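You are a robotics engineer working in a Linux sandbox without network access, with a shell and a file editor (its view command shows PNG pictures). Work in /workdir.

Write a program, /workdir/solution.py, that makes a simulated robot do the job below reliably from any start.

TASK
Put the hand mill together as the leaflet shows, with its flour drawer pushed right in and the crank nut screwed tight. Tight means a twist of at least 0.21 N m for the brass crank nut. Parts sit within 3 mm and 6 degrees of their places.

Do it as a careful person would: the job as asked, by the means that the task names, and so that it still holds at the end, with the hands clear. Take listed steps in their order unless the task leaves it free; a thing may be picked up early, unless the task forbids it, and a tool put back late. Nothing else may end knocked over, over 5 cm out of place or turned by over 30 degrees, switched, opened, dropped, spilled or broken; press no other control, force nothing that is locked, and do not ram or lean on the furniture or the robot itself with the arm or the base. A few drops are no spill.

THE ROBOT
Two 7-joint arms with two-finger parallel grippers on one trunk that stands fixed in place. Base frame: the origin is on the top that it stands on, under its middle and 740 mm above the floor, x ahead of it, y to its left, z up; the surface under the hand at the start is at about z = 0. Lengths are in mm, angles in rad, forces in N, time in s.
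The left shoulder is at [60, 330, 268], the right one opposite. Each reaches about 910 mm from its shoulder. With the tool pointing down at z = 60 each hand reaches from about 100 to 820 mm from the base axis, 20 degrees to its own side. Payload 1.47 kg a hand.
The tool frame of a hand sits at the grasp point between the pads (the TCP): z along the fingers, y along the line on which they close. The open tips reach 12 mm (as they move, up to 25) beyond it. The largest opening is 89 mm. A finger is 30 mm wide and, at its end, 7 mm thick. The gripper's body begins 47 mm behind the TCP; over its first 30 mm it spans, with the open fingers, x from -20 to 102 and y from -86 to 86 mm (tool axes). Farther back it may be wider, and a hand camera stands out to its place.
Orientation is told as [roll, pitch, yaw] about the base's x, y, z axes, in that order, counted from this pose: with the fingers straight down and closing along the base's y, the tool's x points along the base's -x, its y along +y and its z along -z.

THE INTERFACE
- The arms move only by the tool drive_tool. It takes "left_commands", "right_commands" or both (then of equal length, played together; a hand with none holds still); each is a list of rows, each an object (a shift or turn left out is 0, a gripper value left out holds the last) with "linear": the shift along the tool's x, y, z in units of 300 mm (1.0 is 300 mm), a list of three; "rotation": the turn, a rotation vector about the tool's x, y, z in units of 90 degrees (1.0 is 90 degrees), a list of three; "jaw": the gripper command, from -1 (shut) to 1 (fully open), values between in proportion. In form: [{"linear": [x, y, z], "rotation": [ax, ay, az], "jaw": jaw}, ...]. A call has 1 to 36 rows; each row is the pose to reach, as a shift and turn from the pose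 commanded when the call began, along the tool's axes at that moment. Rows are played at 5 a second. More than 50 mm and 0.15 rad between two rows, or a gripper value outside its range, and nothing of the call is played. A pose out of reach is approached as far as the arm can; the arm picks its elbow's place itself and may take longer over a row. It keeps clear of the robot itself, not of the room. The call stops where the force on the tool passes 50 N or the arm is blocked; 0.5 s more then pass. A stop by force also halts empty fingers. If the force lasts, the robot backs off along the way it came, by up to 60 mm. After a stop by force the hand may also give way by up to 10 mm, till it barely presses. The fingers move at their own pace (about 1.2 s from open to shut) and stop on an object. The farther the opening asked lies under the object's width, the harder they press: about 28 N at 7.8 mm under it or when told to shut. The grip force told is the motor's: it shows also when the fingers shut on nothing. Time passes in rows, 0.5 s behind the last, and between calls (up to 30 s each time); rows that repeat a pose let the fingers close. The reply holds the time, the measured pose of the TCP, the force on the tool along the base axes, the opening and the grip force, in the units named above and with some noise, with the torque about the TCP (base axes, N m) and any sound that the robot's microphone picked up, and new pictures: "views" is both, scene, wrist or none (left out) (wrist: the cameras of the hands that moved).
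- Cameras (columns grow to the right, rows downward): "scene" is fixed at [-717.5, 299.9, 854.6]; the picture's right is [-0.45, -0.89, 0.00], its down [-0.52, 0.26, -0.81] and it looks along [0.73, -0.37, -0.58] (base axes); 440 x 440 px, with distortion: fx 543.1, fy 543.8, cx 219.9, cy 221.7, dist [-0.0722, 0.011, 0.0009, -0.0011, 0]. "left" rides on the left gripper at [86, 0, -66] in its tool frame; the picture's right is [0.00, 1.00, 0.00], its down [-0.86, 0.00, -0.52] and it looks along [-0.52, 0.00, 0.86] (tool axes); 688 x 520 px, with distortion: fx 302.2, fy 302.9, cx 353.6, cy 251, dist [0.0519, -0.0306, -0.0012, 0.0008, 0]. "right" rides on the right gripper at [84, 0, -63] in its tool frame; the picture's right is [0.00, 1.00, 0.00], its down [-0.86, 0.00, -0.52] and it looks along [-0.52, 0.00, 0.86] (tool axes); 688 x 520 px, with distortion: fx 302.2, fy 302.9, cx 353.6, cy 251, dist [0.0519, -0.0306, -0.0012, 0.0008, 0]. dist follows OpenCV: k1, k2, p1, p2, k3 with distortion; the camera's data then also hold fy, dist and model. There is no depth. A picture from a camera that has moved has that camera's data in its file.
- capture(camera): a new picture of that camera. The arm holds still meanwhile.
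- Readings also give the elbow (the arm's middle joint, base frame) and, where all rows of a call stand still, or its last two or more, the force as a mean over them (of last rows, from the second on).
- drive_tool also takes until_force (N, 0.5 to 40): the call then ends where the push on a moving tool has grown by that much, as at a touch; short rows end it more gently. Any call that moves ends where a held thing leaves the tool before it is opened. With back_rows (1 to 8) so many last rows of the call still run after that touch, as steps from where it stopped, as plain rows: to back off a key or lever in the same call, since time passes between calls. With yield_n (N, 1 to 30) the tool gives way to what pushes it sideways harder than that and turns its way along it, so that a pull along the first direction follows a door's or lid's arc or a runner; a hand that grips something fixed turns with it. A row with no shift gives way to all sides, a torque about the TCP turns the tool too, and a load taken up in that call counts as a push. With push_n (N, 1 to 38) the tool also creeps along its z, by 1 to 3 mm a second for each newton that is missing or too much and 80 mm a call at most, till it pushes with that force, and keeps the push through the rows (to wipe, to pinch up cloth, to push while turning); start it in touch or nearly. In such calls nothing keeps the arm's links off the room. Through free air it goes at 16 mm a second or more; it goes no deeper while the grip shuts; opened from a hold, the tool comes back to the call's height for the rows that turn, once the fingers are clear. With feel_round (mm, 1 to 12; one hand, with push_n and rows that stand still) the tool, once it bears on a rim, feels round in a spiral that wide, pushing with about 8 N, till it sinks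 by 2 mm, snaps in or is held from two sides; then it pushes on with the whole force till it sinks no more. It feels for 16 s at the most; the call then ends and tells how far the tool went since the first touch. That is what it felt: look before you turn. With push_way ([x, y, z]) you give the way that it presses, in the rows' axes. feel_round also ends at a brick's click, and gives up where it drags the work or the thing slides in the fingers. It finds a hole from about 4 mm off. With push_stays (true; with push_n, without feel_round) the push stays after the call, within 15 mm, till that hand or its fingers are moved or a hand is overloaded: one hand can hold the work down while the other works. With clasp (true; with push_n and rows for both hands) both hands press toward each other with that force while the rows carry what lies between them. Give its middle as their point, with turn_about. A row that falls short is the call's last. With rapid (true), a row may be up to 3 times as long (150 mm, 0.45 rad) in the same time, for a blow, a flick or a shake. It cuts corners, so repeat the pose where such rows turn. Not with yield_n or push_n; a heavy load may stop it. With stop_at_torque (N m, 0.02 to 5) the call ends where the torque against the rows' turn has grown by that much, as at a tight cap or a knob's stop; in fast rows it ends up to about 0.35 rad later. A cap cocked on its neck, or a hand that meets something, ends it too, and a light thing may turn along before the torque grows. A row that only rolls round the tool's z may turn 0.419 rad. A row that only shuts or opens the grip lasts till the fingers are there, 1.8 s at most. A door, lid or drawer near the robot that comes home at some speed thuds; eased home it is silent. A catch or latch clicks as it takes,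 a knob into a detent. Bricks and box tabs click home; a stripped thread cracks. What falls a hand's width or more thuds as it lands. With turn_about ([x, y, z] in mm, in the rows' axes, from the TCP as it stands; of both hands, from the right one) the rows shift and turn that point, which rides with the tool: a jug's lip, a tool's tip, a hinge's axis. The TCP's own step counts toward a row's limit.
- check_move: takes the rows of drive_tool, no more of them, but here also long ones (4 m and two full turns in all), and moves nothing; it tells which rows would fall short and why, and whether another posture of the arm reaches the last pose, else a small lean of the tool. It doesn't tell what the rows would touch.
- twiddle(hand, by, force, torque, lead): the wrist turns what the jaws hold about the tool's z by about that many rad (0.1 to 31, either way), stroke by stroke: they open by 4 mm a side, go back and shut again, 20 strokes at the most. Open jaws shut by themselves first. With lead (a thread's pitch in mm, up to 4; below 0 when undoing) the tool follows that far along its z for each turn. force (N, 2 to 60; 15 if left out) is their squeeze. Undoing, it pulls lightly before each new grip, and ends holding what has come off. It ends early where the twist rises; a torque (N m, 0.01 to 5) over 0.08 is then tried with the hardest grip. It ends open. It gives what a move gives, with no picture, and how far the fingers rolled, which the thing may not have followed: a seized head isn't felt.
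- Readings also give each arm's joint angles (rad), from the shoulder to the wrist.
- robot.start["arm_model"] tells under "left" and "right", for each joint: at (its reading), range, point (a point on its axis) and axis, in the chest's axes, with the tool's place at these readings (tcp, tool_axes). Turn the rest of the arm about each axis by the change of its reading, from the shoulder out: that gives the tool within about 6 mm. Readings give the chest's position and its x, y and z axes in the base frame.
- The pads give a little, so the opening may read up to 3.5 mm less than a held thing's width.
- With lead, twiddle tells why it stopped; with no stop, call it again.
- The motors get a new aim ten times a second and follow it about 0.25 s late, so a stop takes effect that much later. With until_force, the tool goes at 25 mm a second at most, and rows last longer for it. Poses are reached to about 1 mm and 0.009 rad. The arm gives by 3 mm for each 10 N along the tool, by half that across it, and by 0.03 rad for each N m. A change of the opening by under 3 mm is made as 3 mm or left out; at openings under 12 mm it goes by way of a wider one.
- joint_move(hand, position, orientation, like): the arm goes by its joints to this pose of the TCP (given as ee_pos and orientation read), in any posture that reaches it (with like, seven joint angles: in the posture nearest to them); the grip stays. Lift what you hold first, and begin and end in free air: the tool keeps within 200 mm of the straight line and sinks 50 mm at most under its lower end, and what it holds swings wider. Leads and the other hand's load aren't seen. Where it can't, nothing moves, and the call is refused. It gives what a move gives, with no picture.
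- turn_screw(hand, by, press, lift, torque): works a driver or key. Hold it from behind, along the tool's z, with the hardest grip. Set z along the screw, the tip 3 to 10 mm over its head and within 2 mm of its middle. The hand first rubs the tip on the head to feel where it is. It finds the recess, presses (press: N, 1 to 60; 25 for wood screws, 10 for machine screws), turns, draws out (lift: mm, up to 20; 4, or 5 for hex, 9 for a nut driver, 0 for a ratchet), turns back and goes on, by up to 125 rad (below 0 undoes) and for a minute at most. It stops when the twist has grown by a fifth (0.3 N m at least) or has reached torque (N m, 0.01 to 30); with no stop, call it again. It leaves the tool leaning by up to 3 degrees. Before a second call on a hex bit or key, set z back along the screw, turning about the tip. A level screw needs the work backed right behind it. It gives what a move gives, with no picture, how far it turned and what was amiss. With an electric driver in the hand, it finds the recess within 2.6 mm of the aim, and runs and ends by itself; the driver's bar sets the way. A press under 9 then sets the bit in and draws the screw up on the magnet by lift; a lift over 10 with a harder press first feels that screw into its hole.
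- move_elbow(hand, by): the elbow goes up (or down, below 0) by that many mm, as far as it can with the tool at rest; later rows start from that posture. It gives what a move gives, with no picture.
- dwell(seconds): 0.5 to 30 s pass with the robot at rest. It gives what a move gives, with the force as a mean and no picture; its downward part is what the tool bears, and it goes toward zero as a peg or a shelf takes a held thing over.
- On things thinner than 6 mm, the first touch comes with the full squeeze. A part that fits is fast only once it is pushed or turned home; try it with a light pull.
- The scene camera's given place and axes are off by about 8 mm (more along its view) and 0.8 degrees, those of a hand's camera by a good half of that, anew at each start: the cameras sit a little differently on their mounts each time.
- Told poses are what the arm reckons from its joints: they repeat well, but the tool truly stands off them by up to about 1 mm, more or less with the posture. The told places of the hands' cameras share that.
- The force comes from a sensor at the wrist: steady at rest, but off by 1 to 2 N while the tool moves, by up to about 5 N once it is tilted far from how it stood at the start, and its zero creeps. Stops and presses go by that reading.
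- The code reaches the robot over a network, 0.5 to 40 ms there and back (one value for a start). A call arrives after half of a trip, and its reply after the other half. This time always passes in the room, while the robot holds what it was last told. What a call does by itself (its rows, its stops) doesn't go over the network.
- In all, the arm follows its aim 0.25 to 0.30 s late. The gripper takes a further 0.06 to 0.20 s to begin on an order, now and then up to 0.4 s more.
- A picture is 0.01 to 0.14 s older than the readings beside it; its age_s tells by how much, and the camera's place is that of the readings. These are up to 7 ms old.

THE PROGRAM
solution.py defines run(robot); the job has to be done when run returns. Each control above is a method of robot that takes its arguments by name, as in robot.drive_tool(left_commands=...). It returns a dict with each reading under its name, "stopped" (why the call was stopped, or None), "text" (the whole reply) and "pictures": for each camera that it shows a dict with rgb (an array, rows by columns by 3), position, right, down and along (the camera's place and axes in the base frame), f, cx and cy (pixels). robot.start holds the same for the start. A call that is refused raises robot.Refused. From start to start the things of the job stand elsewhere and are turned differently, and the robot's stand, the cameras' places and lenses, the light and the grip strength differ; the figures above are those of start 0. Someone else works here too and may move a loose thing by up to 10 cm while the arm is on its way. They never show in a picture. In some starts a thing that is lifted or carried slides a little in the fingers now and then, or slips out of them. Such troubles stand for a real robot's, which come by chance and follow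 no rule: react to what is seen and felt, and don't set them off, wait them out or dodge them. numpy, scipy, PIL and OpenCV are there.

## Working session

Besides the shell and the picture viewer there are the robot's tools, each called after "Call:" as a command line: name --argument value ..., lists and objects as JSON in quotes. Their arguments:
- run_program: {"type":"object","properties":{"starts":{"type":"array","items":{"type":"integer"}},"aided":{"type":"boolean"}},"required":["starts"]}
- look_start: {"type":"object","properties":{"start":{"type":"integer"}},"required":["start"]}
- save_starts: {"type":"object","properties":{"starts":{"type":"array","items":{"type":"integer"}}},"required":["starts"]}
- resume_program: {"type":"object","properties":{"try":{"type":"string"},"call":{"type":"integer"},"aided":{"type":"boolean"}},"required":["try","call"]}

Start 0 reads:
t: 0.0
left_ee_pos: [461.5, 33.3, 319.6]
left_orientation: [0.0, 0.0, 0.0]
left_contact_force: [0.0, 0.0, 0.0]
left_moment: [0.0, 0.0, 0.0]
left_grip_width: 88.8
left_grasp_force: 0.0
left_joint angles: [0.457, 0.07, 0.187, 1.698, -0.012, 1.375, -2.496]
left_elbow: [119.9, 290.0, 557.2]
right_ee_pos: [453.8, -401.5, 317.8]
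right_orientation: [0.0, 0.0, 0.0]
right_contact_force: [0.0, 0.0, 0.0]
right_moment: [0.0, 0.0, 0.0]
right_grip_width: 88.8
right_grasp_force: 0.0
right_joint angles: [-1.075, -0.386, 0.747, 2.053, 0.264, 1.386, 2.724]
right_elbow: [55.9, -247.0, 554.1]
chest position: [0.1, 0.1, 268.2]
chest axes: [[1.0, 0.0, 0.0], [0.0, 1.0, 0.0], [0.0, 0.0, 1.0]]
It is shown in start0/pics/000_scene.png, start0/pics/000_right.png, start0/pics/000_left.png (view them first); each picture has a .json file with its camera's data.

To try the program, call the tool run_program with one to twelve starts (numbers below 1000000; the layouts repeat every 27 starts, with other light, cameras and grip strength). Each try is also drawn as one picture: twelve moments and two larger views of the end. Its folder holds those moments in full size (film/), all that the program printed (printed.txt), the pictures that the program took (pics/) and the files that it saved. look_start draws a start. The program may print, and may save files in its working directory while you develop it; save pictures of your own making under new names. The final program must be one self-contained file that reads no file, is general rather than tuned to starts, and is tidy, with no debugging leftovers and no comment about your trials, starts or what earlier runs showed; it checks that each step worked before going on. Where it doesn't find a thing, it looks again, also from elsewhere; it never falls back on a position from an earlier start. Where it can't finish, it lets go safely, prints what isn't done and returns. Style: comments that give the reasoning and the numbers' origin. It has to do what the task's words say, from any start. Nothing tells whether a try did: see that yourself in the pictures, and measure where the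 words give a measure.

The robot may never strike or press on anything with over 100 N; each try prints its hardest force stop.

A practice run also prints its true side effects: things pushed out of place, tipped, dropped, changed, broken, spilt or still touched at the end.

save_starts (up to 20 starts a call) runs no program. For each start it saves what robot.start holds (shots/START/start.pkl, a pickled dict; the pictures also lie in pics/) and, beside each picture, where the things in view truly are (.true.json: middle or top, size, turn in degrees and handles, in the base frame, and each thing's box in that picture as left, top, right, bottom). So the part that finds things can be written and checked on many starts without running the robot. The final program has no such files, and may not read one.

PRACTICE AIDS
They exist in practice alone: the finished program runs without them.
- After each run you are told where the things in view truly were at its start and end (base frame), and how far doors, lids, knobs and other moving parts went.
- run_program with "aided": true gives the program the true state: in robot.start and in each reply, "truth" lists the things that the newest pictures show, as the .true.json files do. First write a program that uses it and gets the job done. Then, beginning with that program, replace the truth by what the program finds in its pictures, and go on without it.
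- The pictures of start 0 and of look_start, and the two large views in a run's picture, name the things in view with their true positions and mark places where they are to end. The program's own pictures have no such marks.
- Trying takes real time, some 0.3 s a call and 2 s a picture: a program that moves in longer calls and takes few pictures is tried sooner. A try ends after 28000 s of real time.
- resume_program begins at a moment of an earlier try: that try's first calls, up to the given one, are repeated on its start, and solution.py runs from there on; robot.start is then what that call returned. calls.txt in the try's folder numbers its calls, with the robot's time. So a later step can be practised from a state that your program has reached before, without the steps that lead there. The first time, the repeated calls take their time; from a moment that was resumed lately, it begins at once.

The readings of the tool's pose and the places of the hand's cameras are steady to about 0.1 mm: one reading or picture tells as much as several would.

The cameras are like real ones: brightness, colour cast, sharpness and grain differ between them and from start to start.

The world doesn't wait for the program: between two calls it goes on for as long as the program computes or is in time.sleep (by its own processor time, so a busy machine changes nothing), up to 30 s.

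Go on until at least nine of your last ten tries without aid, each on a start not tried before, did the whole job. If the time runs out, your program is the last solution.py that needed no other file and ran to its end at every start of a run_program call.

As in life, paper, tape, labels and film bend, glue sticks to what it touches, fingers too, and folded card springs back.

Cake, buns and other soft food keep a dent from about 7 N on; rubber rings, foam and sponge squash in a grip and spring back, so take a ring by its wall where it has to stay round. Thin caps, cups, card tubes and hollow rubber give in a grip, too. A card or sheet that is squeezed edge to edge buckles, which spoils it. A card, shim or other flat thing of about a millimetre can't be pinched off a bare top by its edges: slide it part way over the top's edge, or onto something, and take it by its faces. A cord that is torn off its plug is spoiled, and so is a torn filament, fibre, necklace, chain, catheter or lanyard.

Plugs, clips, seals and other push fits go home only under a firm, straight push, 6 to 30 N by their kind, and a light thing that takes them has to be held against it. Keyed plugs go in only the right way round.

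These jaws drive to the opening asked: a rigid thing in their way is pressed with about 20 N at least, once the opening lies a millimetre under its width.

```bash
cd /workdir; ls -laR . | head -50; cat start0/pics/*.json; nproc; free -g; python3 -c "import cv2, scipy, numpy; print(cv2.__version__, scipy.__version__, numpy.__version__)"; pip list 2>/dev/null
```

```text
.:
total 16
drwxr-xr-x  4 agent agent 4096 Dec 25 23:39 .
drwxr-xr-x 22 root  root  4096 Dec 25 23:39 ..
drwxr-xr-x  2 agent agent 4096 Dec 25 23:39 pics
drwxr-xr-x  3 agent agent 4096 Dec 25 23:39 start0

./pics:
total 8
drwxr-xr-x 2 agent agent 4096 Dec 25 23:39 .
drwxr-xr-x 4 agent agent 4096 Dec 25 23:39 ..

./start0:
total 12
drwxr-xr-x 3 agent agent 4096 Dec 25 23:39 .
drwxr-xr-x 4 agent agent 4096 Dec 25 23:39 ..
drwxr-xr-x 2 agent agent 4096 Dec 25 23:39 pics

./start0/pics:
total 1180
drwxr-xr-x 2 agent agent   4096 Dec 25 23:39 .
drwxr-xr-x 3 agent agent   4096 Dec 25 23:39 ..
-rw-r--r-- 1 agent agent    272 Jan  1  1970 000_left.json
-rw-r--r-- 1 agent agent 457693 Jan  1  1970 000_left.png
-rw-r--r-- 1 agent agent    274 Jan  1  1970 000_right.json
-rw-r--r-- 1 agent agent 421945 Jan  1  1970 000_right.png
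-rw-r--r-- 1 agent agent    275 Jan  1  1970 000_scene.json
-rw-r--r-- 1 agent agent 300774 Jan  1  1970 000_scene.png
{"position": [375.2, 33.0, 386.2], "right": [0.0013, 1.0, -0.0005], "down": [0.8553, -0.0008, 0.5182], "along": [0.5182, -0.0011, -0.8553], "f": 302.2, "cx": 353.6, "cy": 251.0, "fy": 302.9, "dist": [0.0519, -0.0306, -0.0012, 0.0008, 0], "model": "radial", "age_s": 0.014}{"position": [370.0, -401.1, 380.0], "right": [0.0011, 1.0, -0.0001], "down": [0.8558, -0.0009, 0.5174], "along": [0.5174, -0.0007, -0.8558], "f": 302.2, "cx": 353.6, "cy": 251.0, "fy": 302.9, "dist": [0.0519, -0.0306, -0.0012, 0.0008, 0], "model": "radial", "age_s": 0.037}{"position": [-717.5, 299.9, 854.6], "right": [-0.4529, -0.8916, 0.0], "down": [-0.5181, 0.2632, -0.8138], "along": [0.7256, -0.3686, -0.5811], "f": 543.1, "cx": 219.9, "cy": 221.7, "fy": 543.8, "dist": [-0.0722, 0.011, 0.0009, -0.0011, 0], "model": "radial", "age_s": 0.046}2
               total        used        free      shared  buff/cache   available
Mem:               3           0           3           0           0           3
Swap:              0           0           0
4.12.0 1.16.1 2.3.5
```

View /workdir/start0/pics/000_scene.png

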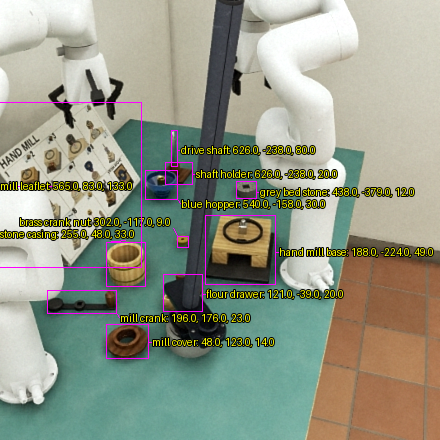

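View /workdir/start0/pics/000_right.png

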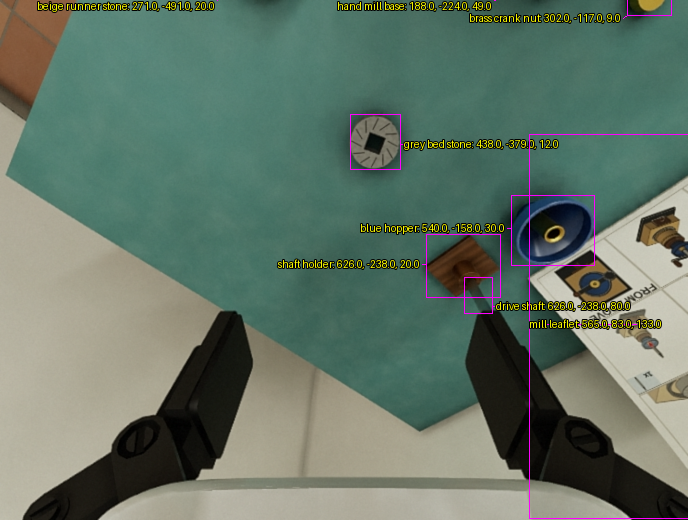

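View /workdir/start0/pics/000_left.png

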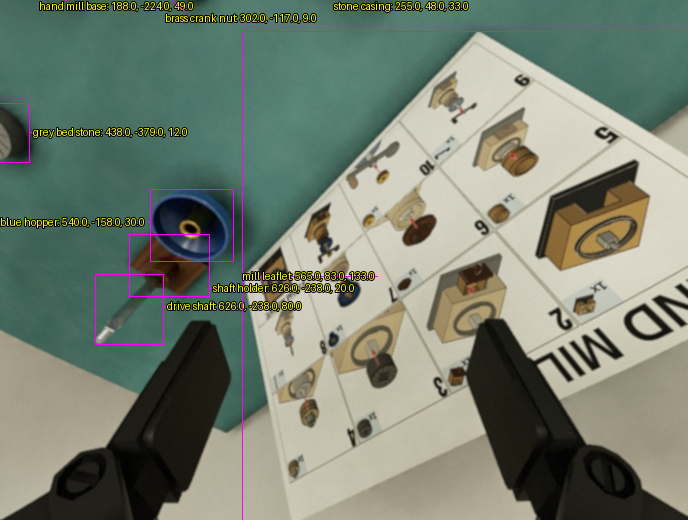

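Call:
save_starts --starts '[0,1,2,3,4,5,6,7,8,9,10,11,12,13]'

```text
shots/0: start.pkl, pics/000_scene.true.json, pics/000_right.true.json, pics/000_left.true.json
shots/1: start.pkl, pics/000_scene.true.json, pics/000_right.true.json, pics/000_left.true.json
shots/2: start.pkl, pics/000_scene.true.json, pics/000_right.true.json, pics/000_left.true.json
shots/3: start.pkl, pics/000_scene.true.json, pics/000_right.true.json, pics/000_left.true.json
shots/4: start.pkl, pics/000_scene.true.json, pics/000_right.true.json, pics/000_left.true.json
shots/5: start.pkl, pics/000_scene.true.json, pics/000_right.true.json, pics/000_left.true.json
shots/6: start.pkl, pics/000_scene.true.json, pics/000_right.true.json, pics/000_left.true.json
shots/7: start.pkl, pics/000_scene.true.json, pics/000_right.true.json, pics/000_left.true.json
shots/8: start.pkl, pics/000_scene.true.json, pics/000_right.true.json, pics/000_left.true.json
shots/9: start.pkl, pics/000_scene.true.json, pics/000_right.true.json, pics/000_left.true.json
shots/10: start.pkl, pics/000_scene.true.json, pics/000_right.true.json, pics/000_left.true.json
shots/11: start.pkl, pics/000_scene.true.json, pics/000_right.true.json, pics/000_left.true.json
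shots/12: start.pkl, pics/000_scene.true.json, pics/000_right.true.json, pics/000_left.true.json
shots/13: start.pkl, pics/000_scene.true.json, pics/000_right.true.json, pics/000_left.true.json
```

Call:
look_start --start 1

```text
t: 0.0
left_ee_pos: [450.1, 455.0, 289.3]
left_orientation: [0.0, 0.0, 0.0]
left_contact_force: [0.0, 0.0, 0.0]
left_moment: [0.0, 0.0, 0.0]
left_grip_width: 88.8
left_grasp_force: 0.1
left_joint angles: [-0.944, -0.279, 0.562, 2.105, 0.154, 1.278, 2.698]
left_elbow: [60.2, 283.1, 562.0]
right_ee_pos: [462.8, 15.6, 353.1]
right_orientation: [0.002, 0.0, 0.0]
right_contact_force: [0.0, 0.0, 0.0]
right_moment: [0.0, 0.0, 0.0]
right_grip_width: 88.8
right_grasp_force: 0.1
right_joint angles: [0.571, 0.194, 0.161, 1.447, -0.03, 1.503, -2.41]
right_elbow: [146.0, -265.1, 546.1]
chest position: [-0.1, 0.3, 268.0]
chest axes: [[1.0, 0.0, 0.0], [0.0, 1.0, 0.0], [0.0, 0.0, 1.0]]
pictures: runs/002_start1/pics/000_scene.png, runs/002_start1/pics/000_right.png, runs/002_start1/pics/000_left.png
```

```bash
cd /workdir; cat shots/0/pics/*.true.json; echo; python3 -c "
import pickle
s=pickle.load(open('shots/0/start.pkl','rb'))
for k,v in s.items():
    if k=='pictures':
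        for c,p in v.items(): print(c,{a:(b.shape if hasattr(b,'shape') else b) for a,b in p.items()})
    else: print(k,v)
"
```

```text
{"time_s": 0.0, "things": [{"name": "hand mill base", "centre": [188.0, -224.0, 49.0], "size": [150.0, 190.0, 98.0], "yaw": -126.0, "tilt": 0, "foot_top_z": [0.0, 98.0], "box": [39, -45, 93, -10]}, {"name": "flour drawer", "centre": [121.0, -39.0, 20.0], "size": [62.0, 100.0, 40.0], "yaw": 40.0, "tilt": 0, "foot_top_z": [0.0, 40.0]}, {"name": "grey bed stone", "centre": [438.0, -379.0, 12.0], "size": [57.0, 57.0, 24.0], "yaw": 70.0, "tilt": 0, "foot_top_z": [0.0, 24.0], "box": [-36, 103, 29, 162]}, {"name": "beige runner stone", "centre": [271.0, -491.0, 20.0], "size": [58.0, 58.0, 40.0], "yaw": -160.0, "tilt": 0, "foot_top_z": [0.0, 40.0]}, {"name": "stone casing", "centre": [255.0, 48.0, 33.0], "size": [83.0, 83.0, 66.0], "yaw": 15.0, "tilt": 0, "foot_top_z": [0.0, 66.0], "box": [334, -51, 397, -34]}, {"name": "mill cover", "centre": [48.0, 123.0, 14.0], "size": [82.0, 82.0, 27.0], "yaw": -52.0, "tilt": 0, "foot_top_z": [0.0, 27.0]}, {"name": "blue hopper", "centre": [540.0, -158.0, 30.0], "size": [86.0, 86.0, 60.0], "yaw": -41.0, "tilt": 0, "foot_top_z": [0.0, 60.0], "box": [150, 189, 233, 261]}, {"name": "drive shaft", "centre": [626.0, -238.0, 80.0], "size": [14.0, 14.0, 144.0], "yaw": -46.0, "tilt": 0, "foot_top_z": [8.0, 152.0], "box": [95, 274, 163, 344]}, {"name": "mill crank", "centre": [196.0, 176.0, 23.0], "size": [155.0, 36.0, 46.0], "yaw": -118.0, "tilt": 0, "foot_top_z": [0.0, 46.0]}, {"name": "brass crank nut", "centre": [302.0, -117.0, 9.0], "size": [29.0, 29.0, 17.0], "yaw": -77.0, "tilt": 0, "foot_top_z": [0.0, 17.0], "box": [165, -50, 205, -6]}, {"name": "mill leaflet", "centre": [565.0, 83.0, 133.0], "size": [420.0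, 193.0, 265.0], "yaw": -44.0, "tilt": 0, "foot_top_z": [0.0, 265.0], "box": [242, 31, 735, 523]}, {"name": "shaft holder", "centre": [626.0, -238.0, 20.0], "size": [80.0, 80.0, 40.0], "yaw": -46.0, "tilt": 0, "foot_top_z": [0.0, 40.0], "box": [129, 234, 209, 296]}]}{"time_s": 0.0, "things": [{"name": "hand mill base", "centre": [188.0, -224.0, 49.0], "size": [150.0, 190.0, 98.0], "yaw": -126.0, "tilt": 0, "foot_top_z": [0.0, 98.0], "box": [498, -51, 591, -1]}, {"name": "flour drawer", "centre": [121.0, -39.0, 20.0], "size": [62.0, 100.0, 40.0], "yaw": 40.0, "tilt": 0, "foot_top_z": [0.0, 40.0]}, {"name": "grey bed stone", "centre": [438.0, -379.0, 12.0], "size": [57.0, 57.0, 24.0], "yaw": 70.0, "tilt": 0, "foot_top_z": [0.0, 24.0], "box": [350, 114, 400, 169]}, {"name": "beige runner stone", "centre": [271.0, -491.0, 20.0], "size": [58.0, 58.0, 40.0], "yaw": -160.0, "tilt": 0, "foot_top_z": [0.0, 40.0], "box": [221, -51, 292, -7]}, {"name": "stone casing", "centre": [255.0, 48.0, 33.0], "size": [83.0, 83.0, 66.0], "yaw": 15.0, "tilt": 0, "foot_top_z": [0.0, 66.0]}, {"name": "mill cover", "centre": [48.0, 123.0, 14.0], "size": [82.0, 82.0, 27.0], "yaw": -52.0, "tilt": 0, "foot_top_z": [0.0, 27.0]}, {"name": "blue hopper", "centre": [540.0, -158.0, 30.0], "size": [86.0, 86.0, 60.0], "yaw": -41.0, "tilt": 0, "foot_top_z": [0.0, 60.0], "box": [511, 195, 594, 265]}, {"name": "drive shaft", "centre": [626.0, -238.0, 80.0], "size": [14.0, 14.0, 144.0], "yaw": -46.0, "tilt": 0, "foot_top_z": [8.0, 152.0], "box": [464, 277, 492, 313]}, {"name": "mill crank", "centre": [196.0, 176.0, 23.0], "size": [155.0, 36.0, 46.0], "yaw": -118.0, "tilt": 0, "foot_top_z": [0.0, 46.0]}, {"name": "brass crank nut", "centre": [302.0, -117.0, 9.0], "size": [29.0, 29.0, 17.0], "yaw": -77.0, "tilt":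 0, "foot_top_z": [0.0, 17.0], "box": [627, -29, 671, 15]}, {"name": "mill leaflet", "centre": [565.0, 83.0, 133.0], "size": [420.0, 193.0, 265.0], "yaw": -44.0, "tilt": 0, "foot_top_z": [0.0, 265.0], "box": [529, 134, 744, 518]}, {"name": "shaft holder", "centre": [626.0, -238.0, 20.0], "size": [80.0, 80.0, 40.0], "yaw": -46.0, "tilt": 0, "foot_top_z": [0.0, 40.0], "box": [426, 234, 500, 297]}]}{"time_s": 0.0, "things": [{"name": "hand mill base", "centre": [188.0, -224.0, 49.0], "size": [150.0, 190.0, 98.0], "yaw": -126.0, "tilt": 0, "foot_top_z": [0.0, 98.0], "box": [205, 215, 275, 284]}, {"name": "flour drawer", "centre": [121.0, -39.0, 20.0], "size": [62.0, 100.0, 40.0], "yaw": 40.0, "tilt": 0, "foot_top_z": [0.0, 40.0], "box": [163, 274, 202, 311]}, {"name": "grey bed stone", "centre": [438.0, -379.0, 12.0], "size": [57.0, 57.0, 24.0], "yaw": 70.0, "tilt": 0, "foot_top_z": [0.0, 24.0], "box": [236, 181, 256, 198]}, {"name": "beige runner stone", "centre": [271.0, -491.0, 20.0], "size": [58.0, 58.0, 40.0], "yaw": -160.0, "tilt": 0, "foot_top_z": [0.0, 40.0]}, {"name": "stone casing", "centre": [255.0, 48.0, 33.0], "size": [83.0, 83.0, 66.0], "yaw": 15.0, "tilt": 0, "foot_top_z": [0.0, 66.0], "box": [106, 242, 145, 286]}, {"name": "mill cover", "centre": [48.0, 123.0, 14.0], "size": [82.0, 82.0, 27.0], "yaw": -52.0, "tilt": 0, "foot_top_z": [0.0, 27.0], "box": [106, 324, 148, 358]}, {"name": "blue hopper", "centre": [540.0, -158.0, 30.0], "size": [86.0, 86.0, 60.0], "yaw": -41.0, "tilt": 0, "foot_top_z": [0.0, 60.0], "box": [145, 170, 177, 199]}, {"name": "drive shaft", "centre": [626.0, -238.0, 80.0], "size": [14.0, 14.0, 144.0], "yaw": -46.0, "tilt": 0, "foot_top_z": [8.0, 152.0], "box": [171, 130, 177, 166]}, {"name": "mill crank", "centre": [196.0, 176.0, 23.0],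 "size": [155.0, 36.0, 46.0], "yaw": -118.0, "tilt": 0, "foot_top_z": [0.0, 46.0], "box": [47, 290, 116, 313]}, {"name": "brass crank nut", "centre": [302.0, -117.0, 9.0], "size": [29.0, 29.0, 17.0], "yaw": -77.0, "tilt": 0, "foot_top_z": [0.0, 17.0], "box": [177, 236, 188, 247]}, {"name": "mill leaflet", "centre": [565.0, 83.0, 133.0], "size": [420.0, 193.0, 265.0], "yaw": -44.0, "tilt": 0, "foot_top_z": [0.0, 265.0], "box": [-7, 102, 141, 267]}, {"name": "shaft holder", "centre": [626.0, -238.0, 20.0], "size": [80.0, 80.0, 40.0], "yaw": -46.0, "tilt": 0, "foot_top_z": [0.0, 40.0], "box": [165, 162, 192, 184]}]}
stopped None
text t: 0.0
left_ee_pos: [461.5, 33.3, 319.6]
left_orientation: [0.0, 0.0, 0.0]
left_contact_force: [0.0, 0.0, 0.0]
left_moment: [0.0, 0.0, 0.0]
left_grip_width: 88.8
left_grasp_force: 0.0
left_joint angles: [0.457, 0.07, 0.187, 1.698, -0.012, 1.375, -2.496]
left_elbow: [119.9, 290.0, 557.2]
right_ee_pos: [453.8, -401.5, 317.8]
right_orientation: [0.0, 0.0, 0.0]
right_contact_force: [0.0, 0.0, 0.0]
right_moment: [0.0, 0.0, 0.0]
right_grip_width: 88.8
right_grasp_force: 0.0
right_joint angles: [-1.075, -0.386, 0.747, 2.053, 0.264, 1.386, 2.724]
right_elbow: [55.9, -247.0, 554.1]
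chest position: [0.1, 0.1, 268.2]
chest axes: [[1.0, 0.0, 0.0], [0.0, 1.0, 0.0], [0.0, 0.0, 1.0]]
t 0.0
left_ee_pos [461.5, 33.3, 319.6]
left_orientation [0.0, 0.0, 0.0]
left_contact_force [0.0, 0.0, 0.0]
left_moment [0.0, 0.0, 0.0]
left_grip_width 88.8
left_grasp_force 0.0
left_joint angles [0.457, 0.07, 0.187, 1.698, -0.012, 1.375, -2.496]
left_elbow [119.9, 290.0, 557.2]
right_ee_pos [453.8, -401.5, 317.8]
right_orientation [0.0, 0.0, 0.0]
right_contact_force [0.0, 0.0, 0.0]
right_moment [0.0, 0.0, 0.0]
right_grip_width 88.8
right_grasp_force 0.0
right_joint angles [-1.075, -0.386, 0.747, 2.053, 0.264, 1.386, 2.724]
right_elbow [55.9, -247.0, 554.1]
chest position [0.1, 0.1, 268.2]
chest axes [[1.0, 0.0, 0.0], [0.0, 1.0, 0.0], [0.0, 0.0, 1.0]]
scene {'position': (3,), 'right': (3,), 'down': (3,), 'along': (3,), 'f': 543.1, 'cx': 219.9, 'cy': 221.7, 'fy': 543.8, 'dist': (5,), 'model': 'radial', 'age_s': 0.046, 'rgb': (440, 440, 3)}
right {'position': (3,), 'right': (3,), 'down': (3,), 'along': (3,), 'f': 302.2, 'cx': 353.6, 'cy': 251.0, 'fy': 302.9, 'dist': (5,), 'model': 'radial', 'age_s': 0.037, 'rgb': (520, 688, 3)}
left {'position': (3,), 'right': (3,), 'down': (3,), 'along': (3,), 'f': 302.2, 'cx': 353.6, 'cy': 251.0, 'fy': 302.9, 'dist': (5,), 'model': 'radial', 'age_s': 0.014, 'rgb': (520, 688, 3)}
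arm_model {'left': {'at': [0.45745, 0.06912, 0.18658, 1.69786, -0.01309, 1.37532, -2.4953], 'range': [[-3.05433, 3.05433], [-2.02458, 2.05949], [-3.05433, 3.05433], [-0.05236, 3.15905], [-3.05433, 3.05433], [-1.65806, 3.10669], [-3.05433, 3.05433]], 'point': [[60.0, 330.0, 0.0], [60.0, 330.0, 0.0], [78.2, 321.1, 292.3], [120.0, 289.6, 288.8], [400.9, 79.0, 298.5], [400.9, 79.0, 298.5], [461.6, 33.2, 201.5]], 'axis': [[0.0, 0.0, -1.0], [0.4417, 0.8971, 0.0], [-0.062, 0.0305, -0.9976], [0.6001, 0.7998, -0.0128], [-0.7832, 0.5908, 0.1937], [0.6022, 0.7984, 0.0], [-0.0005, 0.0004, 1.0]], 'slides': [False, False, False, False, False, False, False], 'tcp': [461.7, 33.2, 51.7], 'tool_axes': [[-1.0, 0.0, -0.0005], [0.0, 1.0, -0.0004], [0.0005, -0.0004, -1.0]]}, 'right': {'at': [-1.07582, -0.38642, 0.74665, 2.05198, 0.2632, 1.38632, 2.72463], 'range': [[-3.05433, 3.05433], [-2.02458, 2.05949], [-3.05433, 3.05433], [-0.05236, 3.15905], [-3.05433, 3.05433], [-1.65806, 3.10669], [-3.05433, 3.05433]], 'point': [[60.0, -330.0, 0.0], [60.0, -330.0, 0.0], [7.6, -232.8, 271.4], [55.9, -247.3, 286.0], [384.5, -370.7, 296.6], [384.5, -370.7, 296.6], [454.0, -401.4, 199.6]], 'axis': [[0.0, 0.0, 1.0], [0.88, 0.475, 0.0], [-0.179, 0.3316, 0.9263], [0.3471, 0.9022, -0.256], [0.8989, -0.3979, -0.1836], [0.4047, 0.9144, -0.0001], [-0.0002, -0.0001, -1.0]], 'slides': [False, False, False, False, False, False, False], 'tcp': [453.9, -401.5, 49.8], 'tool_axes': [[-1.0, -0.0002, 0.0002], [-0.0002, 1.0, -0.0001], [-0.0002, -0.0001, -1.0]]}}
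```

View /workdir/runs/002_start1/pics/000_scene.png

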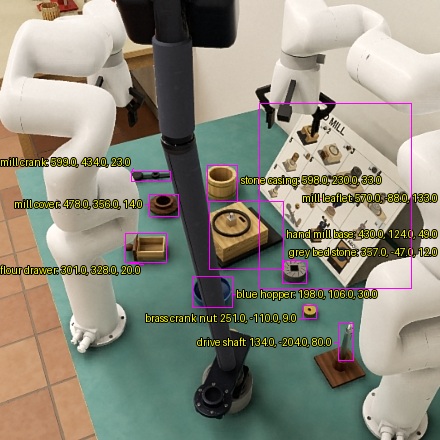

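Call:
save_starts --starts '[14,15,16,17,18,19,20,21,22,23,24,25,26]'

```text
shots/14: start.pkl, pics/000_scene.true.json, pics/000_right.true.json, pics/000_left.true.json
shots/15: start.pkl, pics/000_scene.true.json, pics/000_right.true.json, pics/000_left.true.json
shots/16: start.pkl, pics/000_scene.true.json, pics/000_right.true.json, pics/000_left.true.json
shots/17: start.pkl, pics/000_scene.true.json, pics/000_right.true.json, pics/000_left.true.json
shots/18: start.pkl, pics/000_scene.true.json, pics/000_right.true.json, pics/000_left.true.json
shots/19: start.pkl, pics/000_scene.true.json, pics/000_right.true.json, pics/000_left.true.json
shots/20: start.pkl, pics/000_scene.true.json, pics/000_right.true.json, pics/000_left.true.json
shots/21: start.pkl, pics/000_scene.true.json, pics/000_right.true.json, pics/000_left.true.json
shots/22: start.pkl, pics/000_scene.true.json, pics/000_right.true.json, pics/000_left.true.json
shots/23: start.pkl, pics/000_scene.true.json, pics/000_right.true.json, pics/000_left.true.json
shots/24: start.pkl, pics/000_scene.true.json, pics/000_right.true.json, pics/000_left.true.json
shots/25: start.pkl, pics/000_scene.true.json, pics/000_right.true.json, pics/000_left.true.json
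shots/26: start.pkl, pics/000_scene.true.json, pics/000_right.true.json, pics/000_left.true.json
```

```bash
cd /workdir; mkdir -p dev; cat > dev/lay.py <<'E'
import pickle, json, numpy as np, cv2
ims=[]
for s in range(27):
    st=pickle.load(open(f'shots/{s}/start.pkl','rb'))
    T={}
    for c in ('scene','left','right'):
        for t in json.load(open(f'shots/{s}/pics/000_{c}.true.json'))['things']: T[t['name']]=t
    p=st['pictures']['scene']
    print(s,'L',st['left_ee_pos'],'R',st['right_ee_pos'],'cam',p['position'],p['f'],p['rgb'].shape,st['pictures']['left']['rgb'].shape,st['pictures']['left']['f'],st['pictures']['right']['f'],'sh',st['arm_model']['left']['point'][0],st['chest position'])
    for n,t in T.items(): print('    ',n,t['centre'],t['size'],t['yaw'],t['tilt'])
    ims.append(cv2.resize(p['rgb'][:,:,::-1],(440,440)))
for k in range(3):
    cv2.imwrite(f'dev/scenes{k}.png',np.vstack([np.hstack(ims[k*9+3*r:k*9+3*r+3]) for r in range(3)]))
E
python3 dev/lay.py > dev/lay.txt; head -80 dev/lay.txt; grep ' L ' dev/lay.txt
```

```text
0 L [461.5, 33.3, 319.6] R [453.8, -401.5, 317.8] cam [-717.5  299.9  854.6] 543.1 (440, 440, 3) (520, 688, 3) 302.2 302.2 sh [60.0, 330.0, 0.0] [0.1, 0.1, 268.2]
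     hand mill base [188.0, -224.0, 49.0] [150.0, 190.0, 98.0] -126.0 0
     flour drawer [121.0, -39.0, 20.0] [62.0, 100.0, 40.0] 40.0 0
     grey bed stone [438.0, -379.0, 12.0] [57.0, 57.0, 24.0] 70.0 0
     beige runner stone [271.0, -491.0, 20.0] [58.0, 58.0, 40.0] -160.0 0
     stone casing [255.0, 48.0, 33.0] [83.0, 83.0, 66.0] 15.0 0
     mill cover [48.0, 123.0, 14.0] [82.0, 82.0, 27.0] -52.0 0
     blue hopper [540.0, -158.0, 30.0] [86.0, 86.0, 60.0] -41.0 0
     drive shaft [626.0, -238.0, 80.0] [14.0, 14.0, 144.0] -46.0 0
     mill crank [196.0, 176.0, 23.0] [155.0, 36.0, 46.0] -118.0 0
     brass crank nut [302.0, -117.0, 9.0] [29.0, 29.0, 17.0] -77.0 0
     mill leaflet [565.0, 83.0, 133.0] [420.0, 193.0, 265.0] -44.0 0
     shaft holder [626.0, -238.0, 20.0] [80.0, 80.0, 40.0] -46.0 0
1 L [450.1, 455.0, 289.3] R [462.8, 15.6, 353.1] cam [-549.3 -186.1 1001.2] 543.1 (440, 440, 3) (520, 688, 3) 302.2 302.2 sh [60.0, 330.0, 0.0] [-0.1, 0.3, 268.0]
     hand mill base [430.0, 124.0, 49.0] [150.0, 190.0, 98.0] 52.0 0
     flour drawer [301.0, 328.0, 20.0] [62.0, 100.0, 40.0] -159.0 0
     grey bed stone [357.0, -47.0, 12.0] [57.0, 57.0, 24.0] -70.0 0
     stone casing [598.0, 230.0, 33.0] [83.0, 83.0, 66.0] 165.0 0
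     mill cover [478.0, 356.0, 14.0] [82.0, 82.0, 27.0] -85.0 0
     blue hopper [198.0, 106.0, 30.0] [86.0, 86.0, 60.0] 66.0 0
     drive shaft [134.0, -204.0, 80.0] [14.0, 14.0, 144.0] -138.0 0
     mill crank [599.0, 434.0, 23.0] [155.0, 36.0, 46.0] -64.0 0
     brass crank nut [251.0, -110.0, 9.0] [29.0, 29.0, 17.0] 88.0 0
     mill leaflet [570.0, -88.0, 133.0] [420.0, 193.0, 265.0] -133.0 0
2 L [462.0, -21.3, 314.9] R [209.8, -701.2, 311.2] cam [ 643.  -963.5  675.5] 339.0 (440, 440, 3) (520, 688, 3) 302.2 302.2 sh [60.0, 330.0, 0.0] [0.1, -0.2, 267.9]
     hand mill base [291.0, -352.0, 49.0] [150.0, 190.0, 98.0] -21.0 0
     flour drawer [332.0, -118.0, 20.0] [62.0, 100.0, 40.0] 40.0 0
     grey bed stone [522.0, -375.0, 12.0] [57.0, 57.0, 24.0] 47.0 0
     beige runner stone [429.0, -99.0, 20.0] [58.0, 58.0, 40.0] 130.0 0
     stone casing [381.0, 11.0, 33.0] [83.0, 83.0, 66.0] -62.0 0
     mill cover [137.0, -67.0, 14.0] [82.0, 82.0, 27.0] -28.0 0
     blue hopper [482.0, -252.0, 30.0] [86.0, 86.0, 60.0] 116.0 0
     drive shaft [649.0, -240.0, 80.0] [14.0, 14.0, 144.0] -22.0 0
     mill crank [360.0, 200.0, 23.0] [155.0, 36.0, 46.0] -88.0 0
     brass crank nut [637.0, -358.0, 9.0] [29.0, 29.0, 17.0] -39.0 0
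     mill leaflet [674.0, -21.0, 133.0] [420.0, 193.0, 265.0] -47.0 0
     shaft holder [649.0, -240.0, 20.0] [80.0, 80.0, 40.0] -22.0 0
3 L [463.2, -0.9, 334.9] R [368.8, -279.3, 325.8] cam [ 725.  -817.1  659.4] 359.9 (440, 440, 3) (520, 688, 3) 302.2 302.2 sh [60.0, 330.0, 0.0] [0.2, -0.1, 267.9]
     hand mill base [447.0, -132.0, 49.0] [150.0, 190.0, 98.0] -135.0 0
     flour drawer [137.0, -83.0, 20.0] [62.0, 100.0, 40.0] -50.0 0
     grey bed stone [424.0, -434.0, 12.0] [57.0, 57.0, 24.0] 27.0 0
     beige runner stone [332.0, -374.0, 20.0] [58.0, 58.0, 40.0] 31.0 0
     stone casing [336.0, 171.0, 33.0] [83.0, 83.0, 66.0] 153.0 0
     mill cover [234.0, -252.0, 14.0] [82.0, 82.0, 27.0] -101.0 0
     blue hopper [387.0, -268.0, 30.0] [86.0, 86.0, 60.0] -129.0 0
     drive shaft [590.0, -253.0, 80.0] [14.0, 14.0, 144.0] -67.0 0
     mill crank [241.0, 88.0, 23.0] [155.0, 36.0, 46.0] 138.0 0
     brass crank nut [571.0, -422.0, 9.0] [29.0, 29.0, 17.0] 105.0 0
     mill leaflet [617.0, 18.0, 133.0] [420.0, 193.0, 265.0] -38.0 0
     shaft holder [590.0, -253.0, 20.0] [80.0, 80.0, 40.0] -67.0 0
4 L [381.6, 87.9, 305.2] R [386.3, -254.9, 350.5] cam [  529.9 -1180.9   928.1] 543.1 (440, 440, 3) (520, 688, 3) 302.2 302.2 sh [60.0, 330.0, 0.0] [-0.0, -0.1, 268.0]
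     hand mill base [403.0, -144.0, 49.0] [150.0, 190.0, 98.0] -40.0 0
     flour drawer [220.0, -302.0, 20.0] [62.0, 100.0, 40.0] 167.0 0
     grey bed stone [596.0, -458.0, 12.0] [57.0, 57.0, 24.0] -130.0 0
     beige runner stone [479.0, -392.0, 20.0] [58.0, 58.0, 40.0] -79.0 0
     stone casing [350.0, 31.0, 33.0] [83.0, 83.0, 66.0] 81.0 0
     mill cover [239.0, -45.0, 14.0] [82.0, 82.0, 27.0] -76.0 0
     blue hopper [621.0, -251.0, 30.0] [86.0, 86.0, 60.0] -75.0 0
     drive shaft [723.0, -341.0, 80.0] [14.0, 14.0, 144.0] -24.0 0
     mill crank [315.0, 258.0, 23.0] [155.0, 36.0, 46.0] 99.0 0
     brass crank nut [428.0, -303.0, 9.0] [29.0, 29.0, 17.0] -16.0 0
     mill leaflet [613.0, 49.0, 133.0] [420.0, 193.0, 265.0] -48.0 0
5 L [463.2, -2.1, 296.1] R [226.0, -694.6, 311.3] cam [  646.9 -1278.1   877. ] 543.1 (440, 440, 3) (520, 688, 3) 302.2 302.2 sh [60.0, 330.0, 0.0] [0.1, 0.0, 268.0]
     hand mill base [393.0, -355.0, 49.0] [150.0, 190.0, 98.0] 53.0 0
     flour drawer [365.0, -145.0, 20.0] [62.0, 100.0, 40.0] 141.0 0
     grey bed stone [621.0, -371.0, 12.0] [57.0, 57.0, 24.0] 1.0 0
     beige runner stone [223.0, -299.0, 20.0] [58.0, 58.0, 40.0] -69.0 0
     stone casing [332.0, 29.0, 33.0] [83.0, 83.0, 66.0] 50.0 0
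     mill cover [105.0, 110.0, 14.0] [82.0, 82.0, 27.0] 9.0 0
     blue hopper [552.0, -268.0, 30.0] [86.0, 86.0, 60.0] -43.0 0
     drive shaft [707.0, -301.0, 80.0] [14.0, 14.0, 144.0] -59.0 0
     mill crank [258.0, 254.0, 23.0] [155.0, 36.0, 46.0] -56.0 0
     brass crank nut [476.0, -176.0, 9.0] [29.0, 29.0, 17.0] -67.0 0
     mill leaflet [623.0, 28.0, 133.0] [420.0, 193.0, 265.0] -44.0 0
6 L [391.8, -3.6, 385.1] R [407.9, -504.0, 338.4] cam [  399.3 -1020.7   892.7] 388.6 (440, 440, 3) (520, 688, 3) 302.2 302.2 sh [60.0, 330.0, 0.0] [-0.0, -0.1, 267.9]
     hand mill base [277.0, -346.0, 49.0] [150.0, 190.0, 98.0] -159.0 0
     flour drawer [303.0, -78.0, 20.0] [62.0, 100.0, 40.0] 94.0 0
     grey bed stone [789.0, -351.0, 12.0] [57.0, 57.0, 24.0] -177.0 0
     beige runner stone [398.0, -470.0, 20.0] [58.0, 58.0, 40.0] -80.0 0
     stone casing [385.0, 24.0, 33.0] [83.0, 83.0, 66.0] -49.0 0
0 L [461.5, 33.3, 319.6] R [453.8, -401.5, 317.8] cam [-717.5  299.9  854.6] 543.1 (440, 440, 3) (520, 688, 3) 302.2 302.2 sh [60.0, 330.0, 0.0] [0.1, 0.1, 268.2]
1 L [450.1, 455.0, 289.3] R [462.8, 15.6, 353.1] cam [-549.3 -186.1 1001.2] 543.1 (440, 440, 3) (520, 688, 3) 302.2 302.2 sh [60.0, 330.0, 0.0] [-0.1, 0.3, 268.0]
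2 L [462.0, -21.3, 314.9] R [209.8, -701.2, 311.2] cam [ 643.  -963.5  675.5] 339.0 (440, 440, 3) (520, 688, 3) 302.2 302.2 sh [60.0, 330.0, 0.0] [0.1, -0.2, 267.9]
3 L [463.2, -0.9, 334.9] R [368.8, -279.3, 325.8] cam [ 725.  -817.1  659.4] 359.9 (440, 440, 3) (520, 688, 3) 302.2 302.2 sh [60.0, 330.0, 0.0] [0.2, -0.1, 267.9]
4 L [381.6, 87.9, 305.2] R [386.3, -254.9, 350.5] cam [  529.9 -1180.9   928.1] 543.1 (440, 440, 3) (520, 688, 3) 302.2 302.2 sh [60.0, 330.0, 0.0] [-0.0, -0.1, 268.0]
5 L [463.2, -2.1, 296.1] R [226.0, -694.6, 311.3] cam [  646.9 -1278.1   877. ] 543.1 (440, 440, 3) (520, 688, 3) 302.2 302.2 sh [60.0, 330.0, 0.0] [0.1, 0.0, 268.0]
6 L [391.8, -3.6, 385.1] R [407.9, -504.0, 338.4] cam [  399.3 -1020.7   892.7] 388.6 (440, 440, 3) (520, 688, 3) 302.2 302.2 sh [60.0, 330.0, 0.0] [-0.0, -0.1, 267.9]
7 L [365.9, 137.7, 308.1] R [427.6, -178.0, 290.2] cam [-717.5  175.6 1395.3] 543.1 (440, 440, 3) (520, 688, 3) 302.2 302.2 sh [60.0, 330.0, 0.0] [0.0, -0.1, 267.9]
8 L [319.8, 26.0, 388.6] R [446.1, -459.6, 294.1] cam [ 603.9 -757.2  860.6] 376.1 (440, 440, 3) (520, 688, 3) 302.2 302.2 sh [60.0, 330.0, 0.0] [0.0, -0.1, 267.9]
9 L [461.8, 29.2, 374.3] R [485.0, -437.9, 290.0] cam [  676.3 -1127.5  1072.6] 543.1 (440, 440, 3) (520, 688, 3) 302.2 302.2 sh [60.0, 330.0, 0.0] [0.1, -0.0, 268.1]
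10 L [461.7, 28.1, 317.4] R [464.3, -458.5, 331.2] cam [-236.2  156.8  883.6] 412.5 (440, 440, 3) (520, 688, 3) 302.2 302.2 sh [60.0, 330.0, 0.0] [0.1, 0.0, 268.0]
11 L [384.1, -76.2, 382.7] R [450.2, -479.4, 383.7] cam [-692.5  -10.1 1124.9] 478.2 (440, 440, 3) (520, 688, 3) 302.2 302.2 sh [60.0, 330.0, 0.0] [0.1, -0.1, 268.0]
12 L [367.3, 136.5, 320.3] R [347.7, -180.3, 330.8] cam [-435.9   -4.6  838.9] 477.0 (440, 440, 3) (520, 688, 3) 302.2 302.2 sh [60.0, 330.0, 0.0] [0.1, -0.1, 268.0]
13 L [392.0, -16.1, 365.6] R [364.7, -406.0, 380.5] cam [  524.9 -1158.3  1010.6] 543.1 (440, 440, 3) (520, 688, 3) 302.2 302.2 sh [60.0, 330.0, 0.0] [0.0, 0.1, 268.0]
14 L [455.3, -82.2, 300.9] R [186.3, -710.2, 358.5] cam [-473.2 -987.6  984.6] 493.9 (440, 440, 3) (520, 688, 3) 302.2 302.2 sh [60.0, 330.0, 0.0] [-0.1, 0.1, 267.9]
15 L [317.3, 44.8, 383.6] R [464.8, -398.2, 322.7] cam [ 301.  -965.7  663.6] 403.9 (440, 440, 3) (520, 688, 3) 302.2 302.2 sh [60.0, 330.0, 0.0] [-0.1, -0.1, 267.9]
16 L [351.4, 172.4, 373.5] R [370.9, -124.8, 365.4] cam [ 117.5 -723.1  653.3] 516.5 (440, 440, 3) (520, 688, 3) 302.2 302.2 sh [60.0, 330.0, 0.0] [0.0, 0.1, 267.9]
17 L [384.4, 72.8, 352.2] R [396.5, -318.3, 292.5] cam [-173.7  107.9  865.9] 411.1 (440, 440, 3) (520, 688, 3) 302.2 302.2 sh [60.0, 330.0, 0.0] [0.1, 0.1, 268.1]
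18 L [390.2, -32.6, 296.2] R [102.5, -728.3, 280.6] cam [  54.2 -253.9 1174.1] 354.2 (440, 440, 3) (520, 688, 3) 302.2 302.2 sh [60.0, 330.0, 0.0] [-0.0, 0.1, 268.1]
19 L [462.8, 12.0, 361.7] R [395.6, -461.9, 310.8] cam [ 542.6 -750.2  898.2] 420.7 (440, 440, 3) (520, 688, 3) 302.2 302.2 sh [60.0, 330.0, 0.0] [0.1, 0.0, 268.1]
20 L [462.7, -1.8, 338.0] R [365.1, -389.6, 312.4] cam [  454.4 -1017.4   676.7] 358.8 (440, 440, 3) (520, 688, 3) 302.2 302.2 sh [60.0, 330.0, 0.0] [-0.0, 0.0, 268.1]
21 L [462.5, 0.8, 339.8] R [421.4, -448.3, 373.7] cam [ 278.7 -971.8  755.2] 428.9 (440, 440, 3) (520, 688, 3) 302.2 302.2 sh [60.0, 330.0, 0.0] [0.0, 0.0, 268.0]
22 L [318.9, 30.5, 388.2] R [407.3, -340.5, 310.5] cam [ -55.3 -151.8 1073.2] 449.7 (440, 440, 3) (520, 688, 3) 302.2 302.2 sh [60.0, 330.0, 0.0] [-0.2, -0.1, 268.1]
23 L [451.3, 102.4, 283.8] R [324.9, -218.5, 377.9] cam [-133.6 -116.9 1365. ] 543.1 (440, 440, 3) (520, 688, 3) 302.2 302.2 sh [60.0, 330.0, 0.0] [0.1, -0.1, 268.0]
24 L [526.5, 89.5, 365.9] R [338.7, -315.9, 382.7] cam [-390.   -84.8  787.5] 369.8 (440, 440, 3) (520, 688, 3) 302.2 302.2 sh [60.0, 330.0, 0.0] [0.0, -0.1, 267.8]
25 L [387.1, -59.0, 302.4] R [445.3, -482.1, 371.7] cam [-621.7  247.   943.2] 543.1 (440, 440, 3) (520, 688, 3) 302.2 302.2 sh [60.0, 330.0, 0.0] [-0.1, -0.1, 268.0]
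26 L [461.8, 28.4, 379.7] R [393.3, -418.5, 365.7] cam [  706.4 -1180.6   877.6] 543.1 (440, 440, 3) (520, 688, 3) 302.2 302.2 sh [60.0, 330.0, 0.0] [-0.0, -0.2, 267.9]
```

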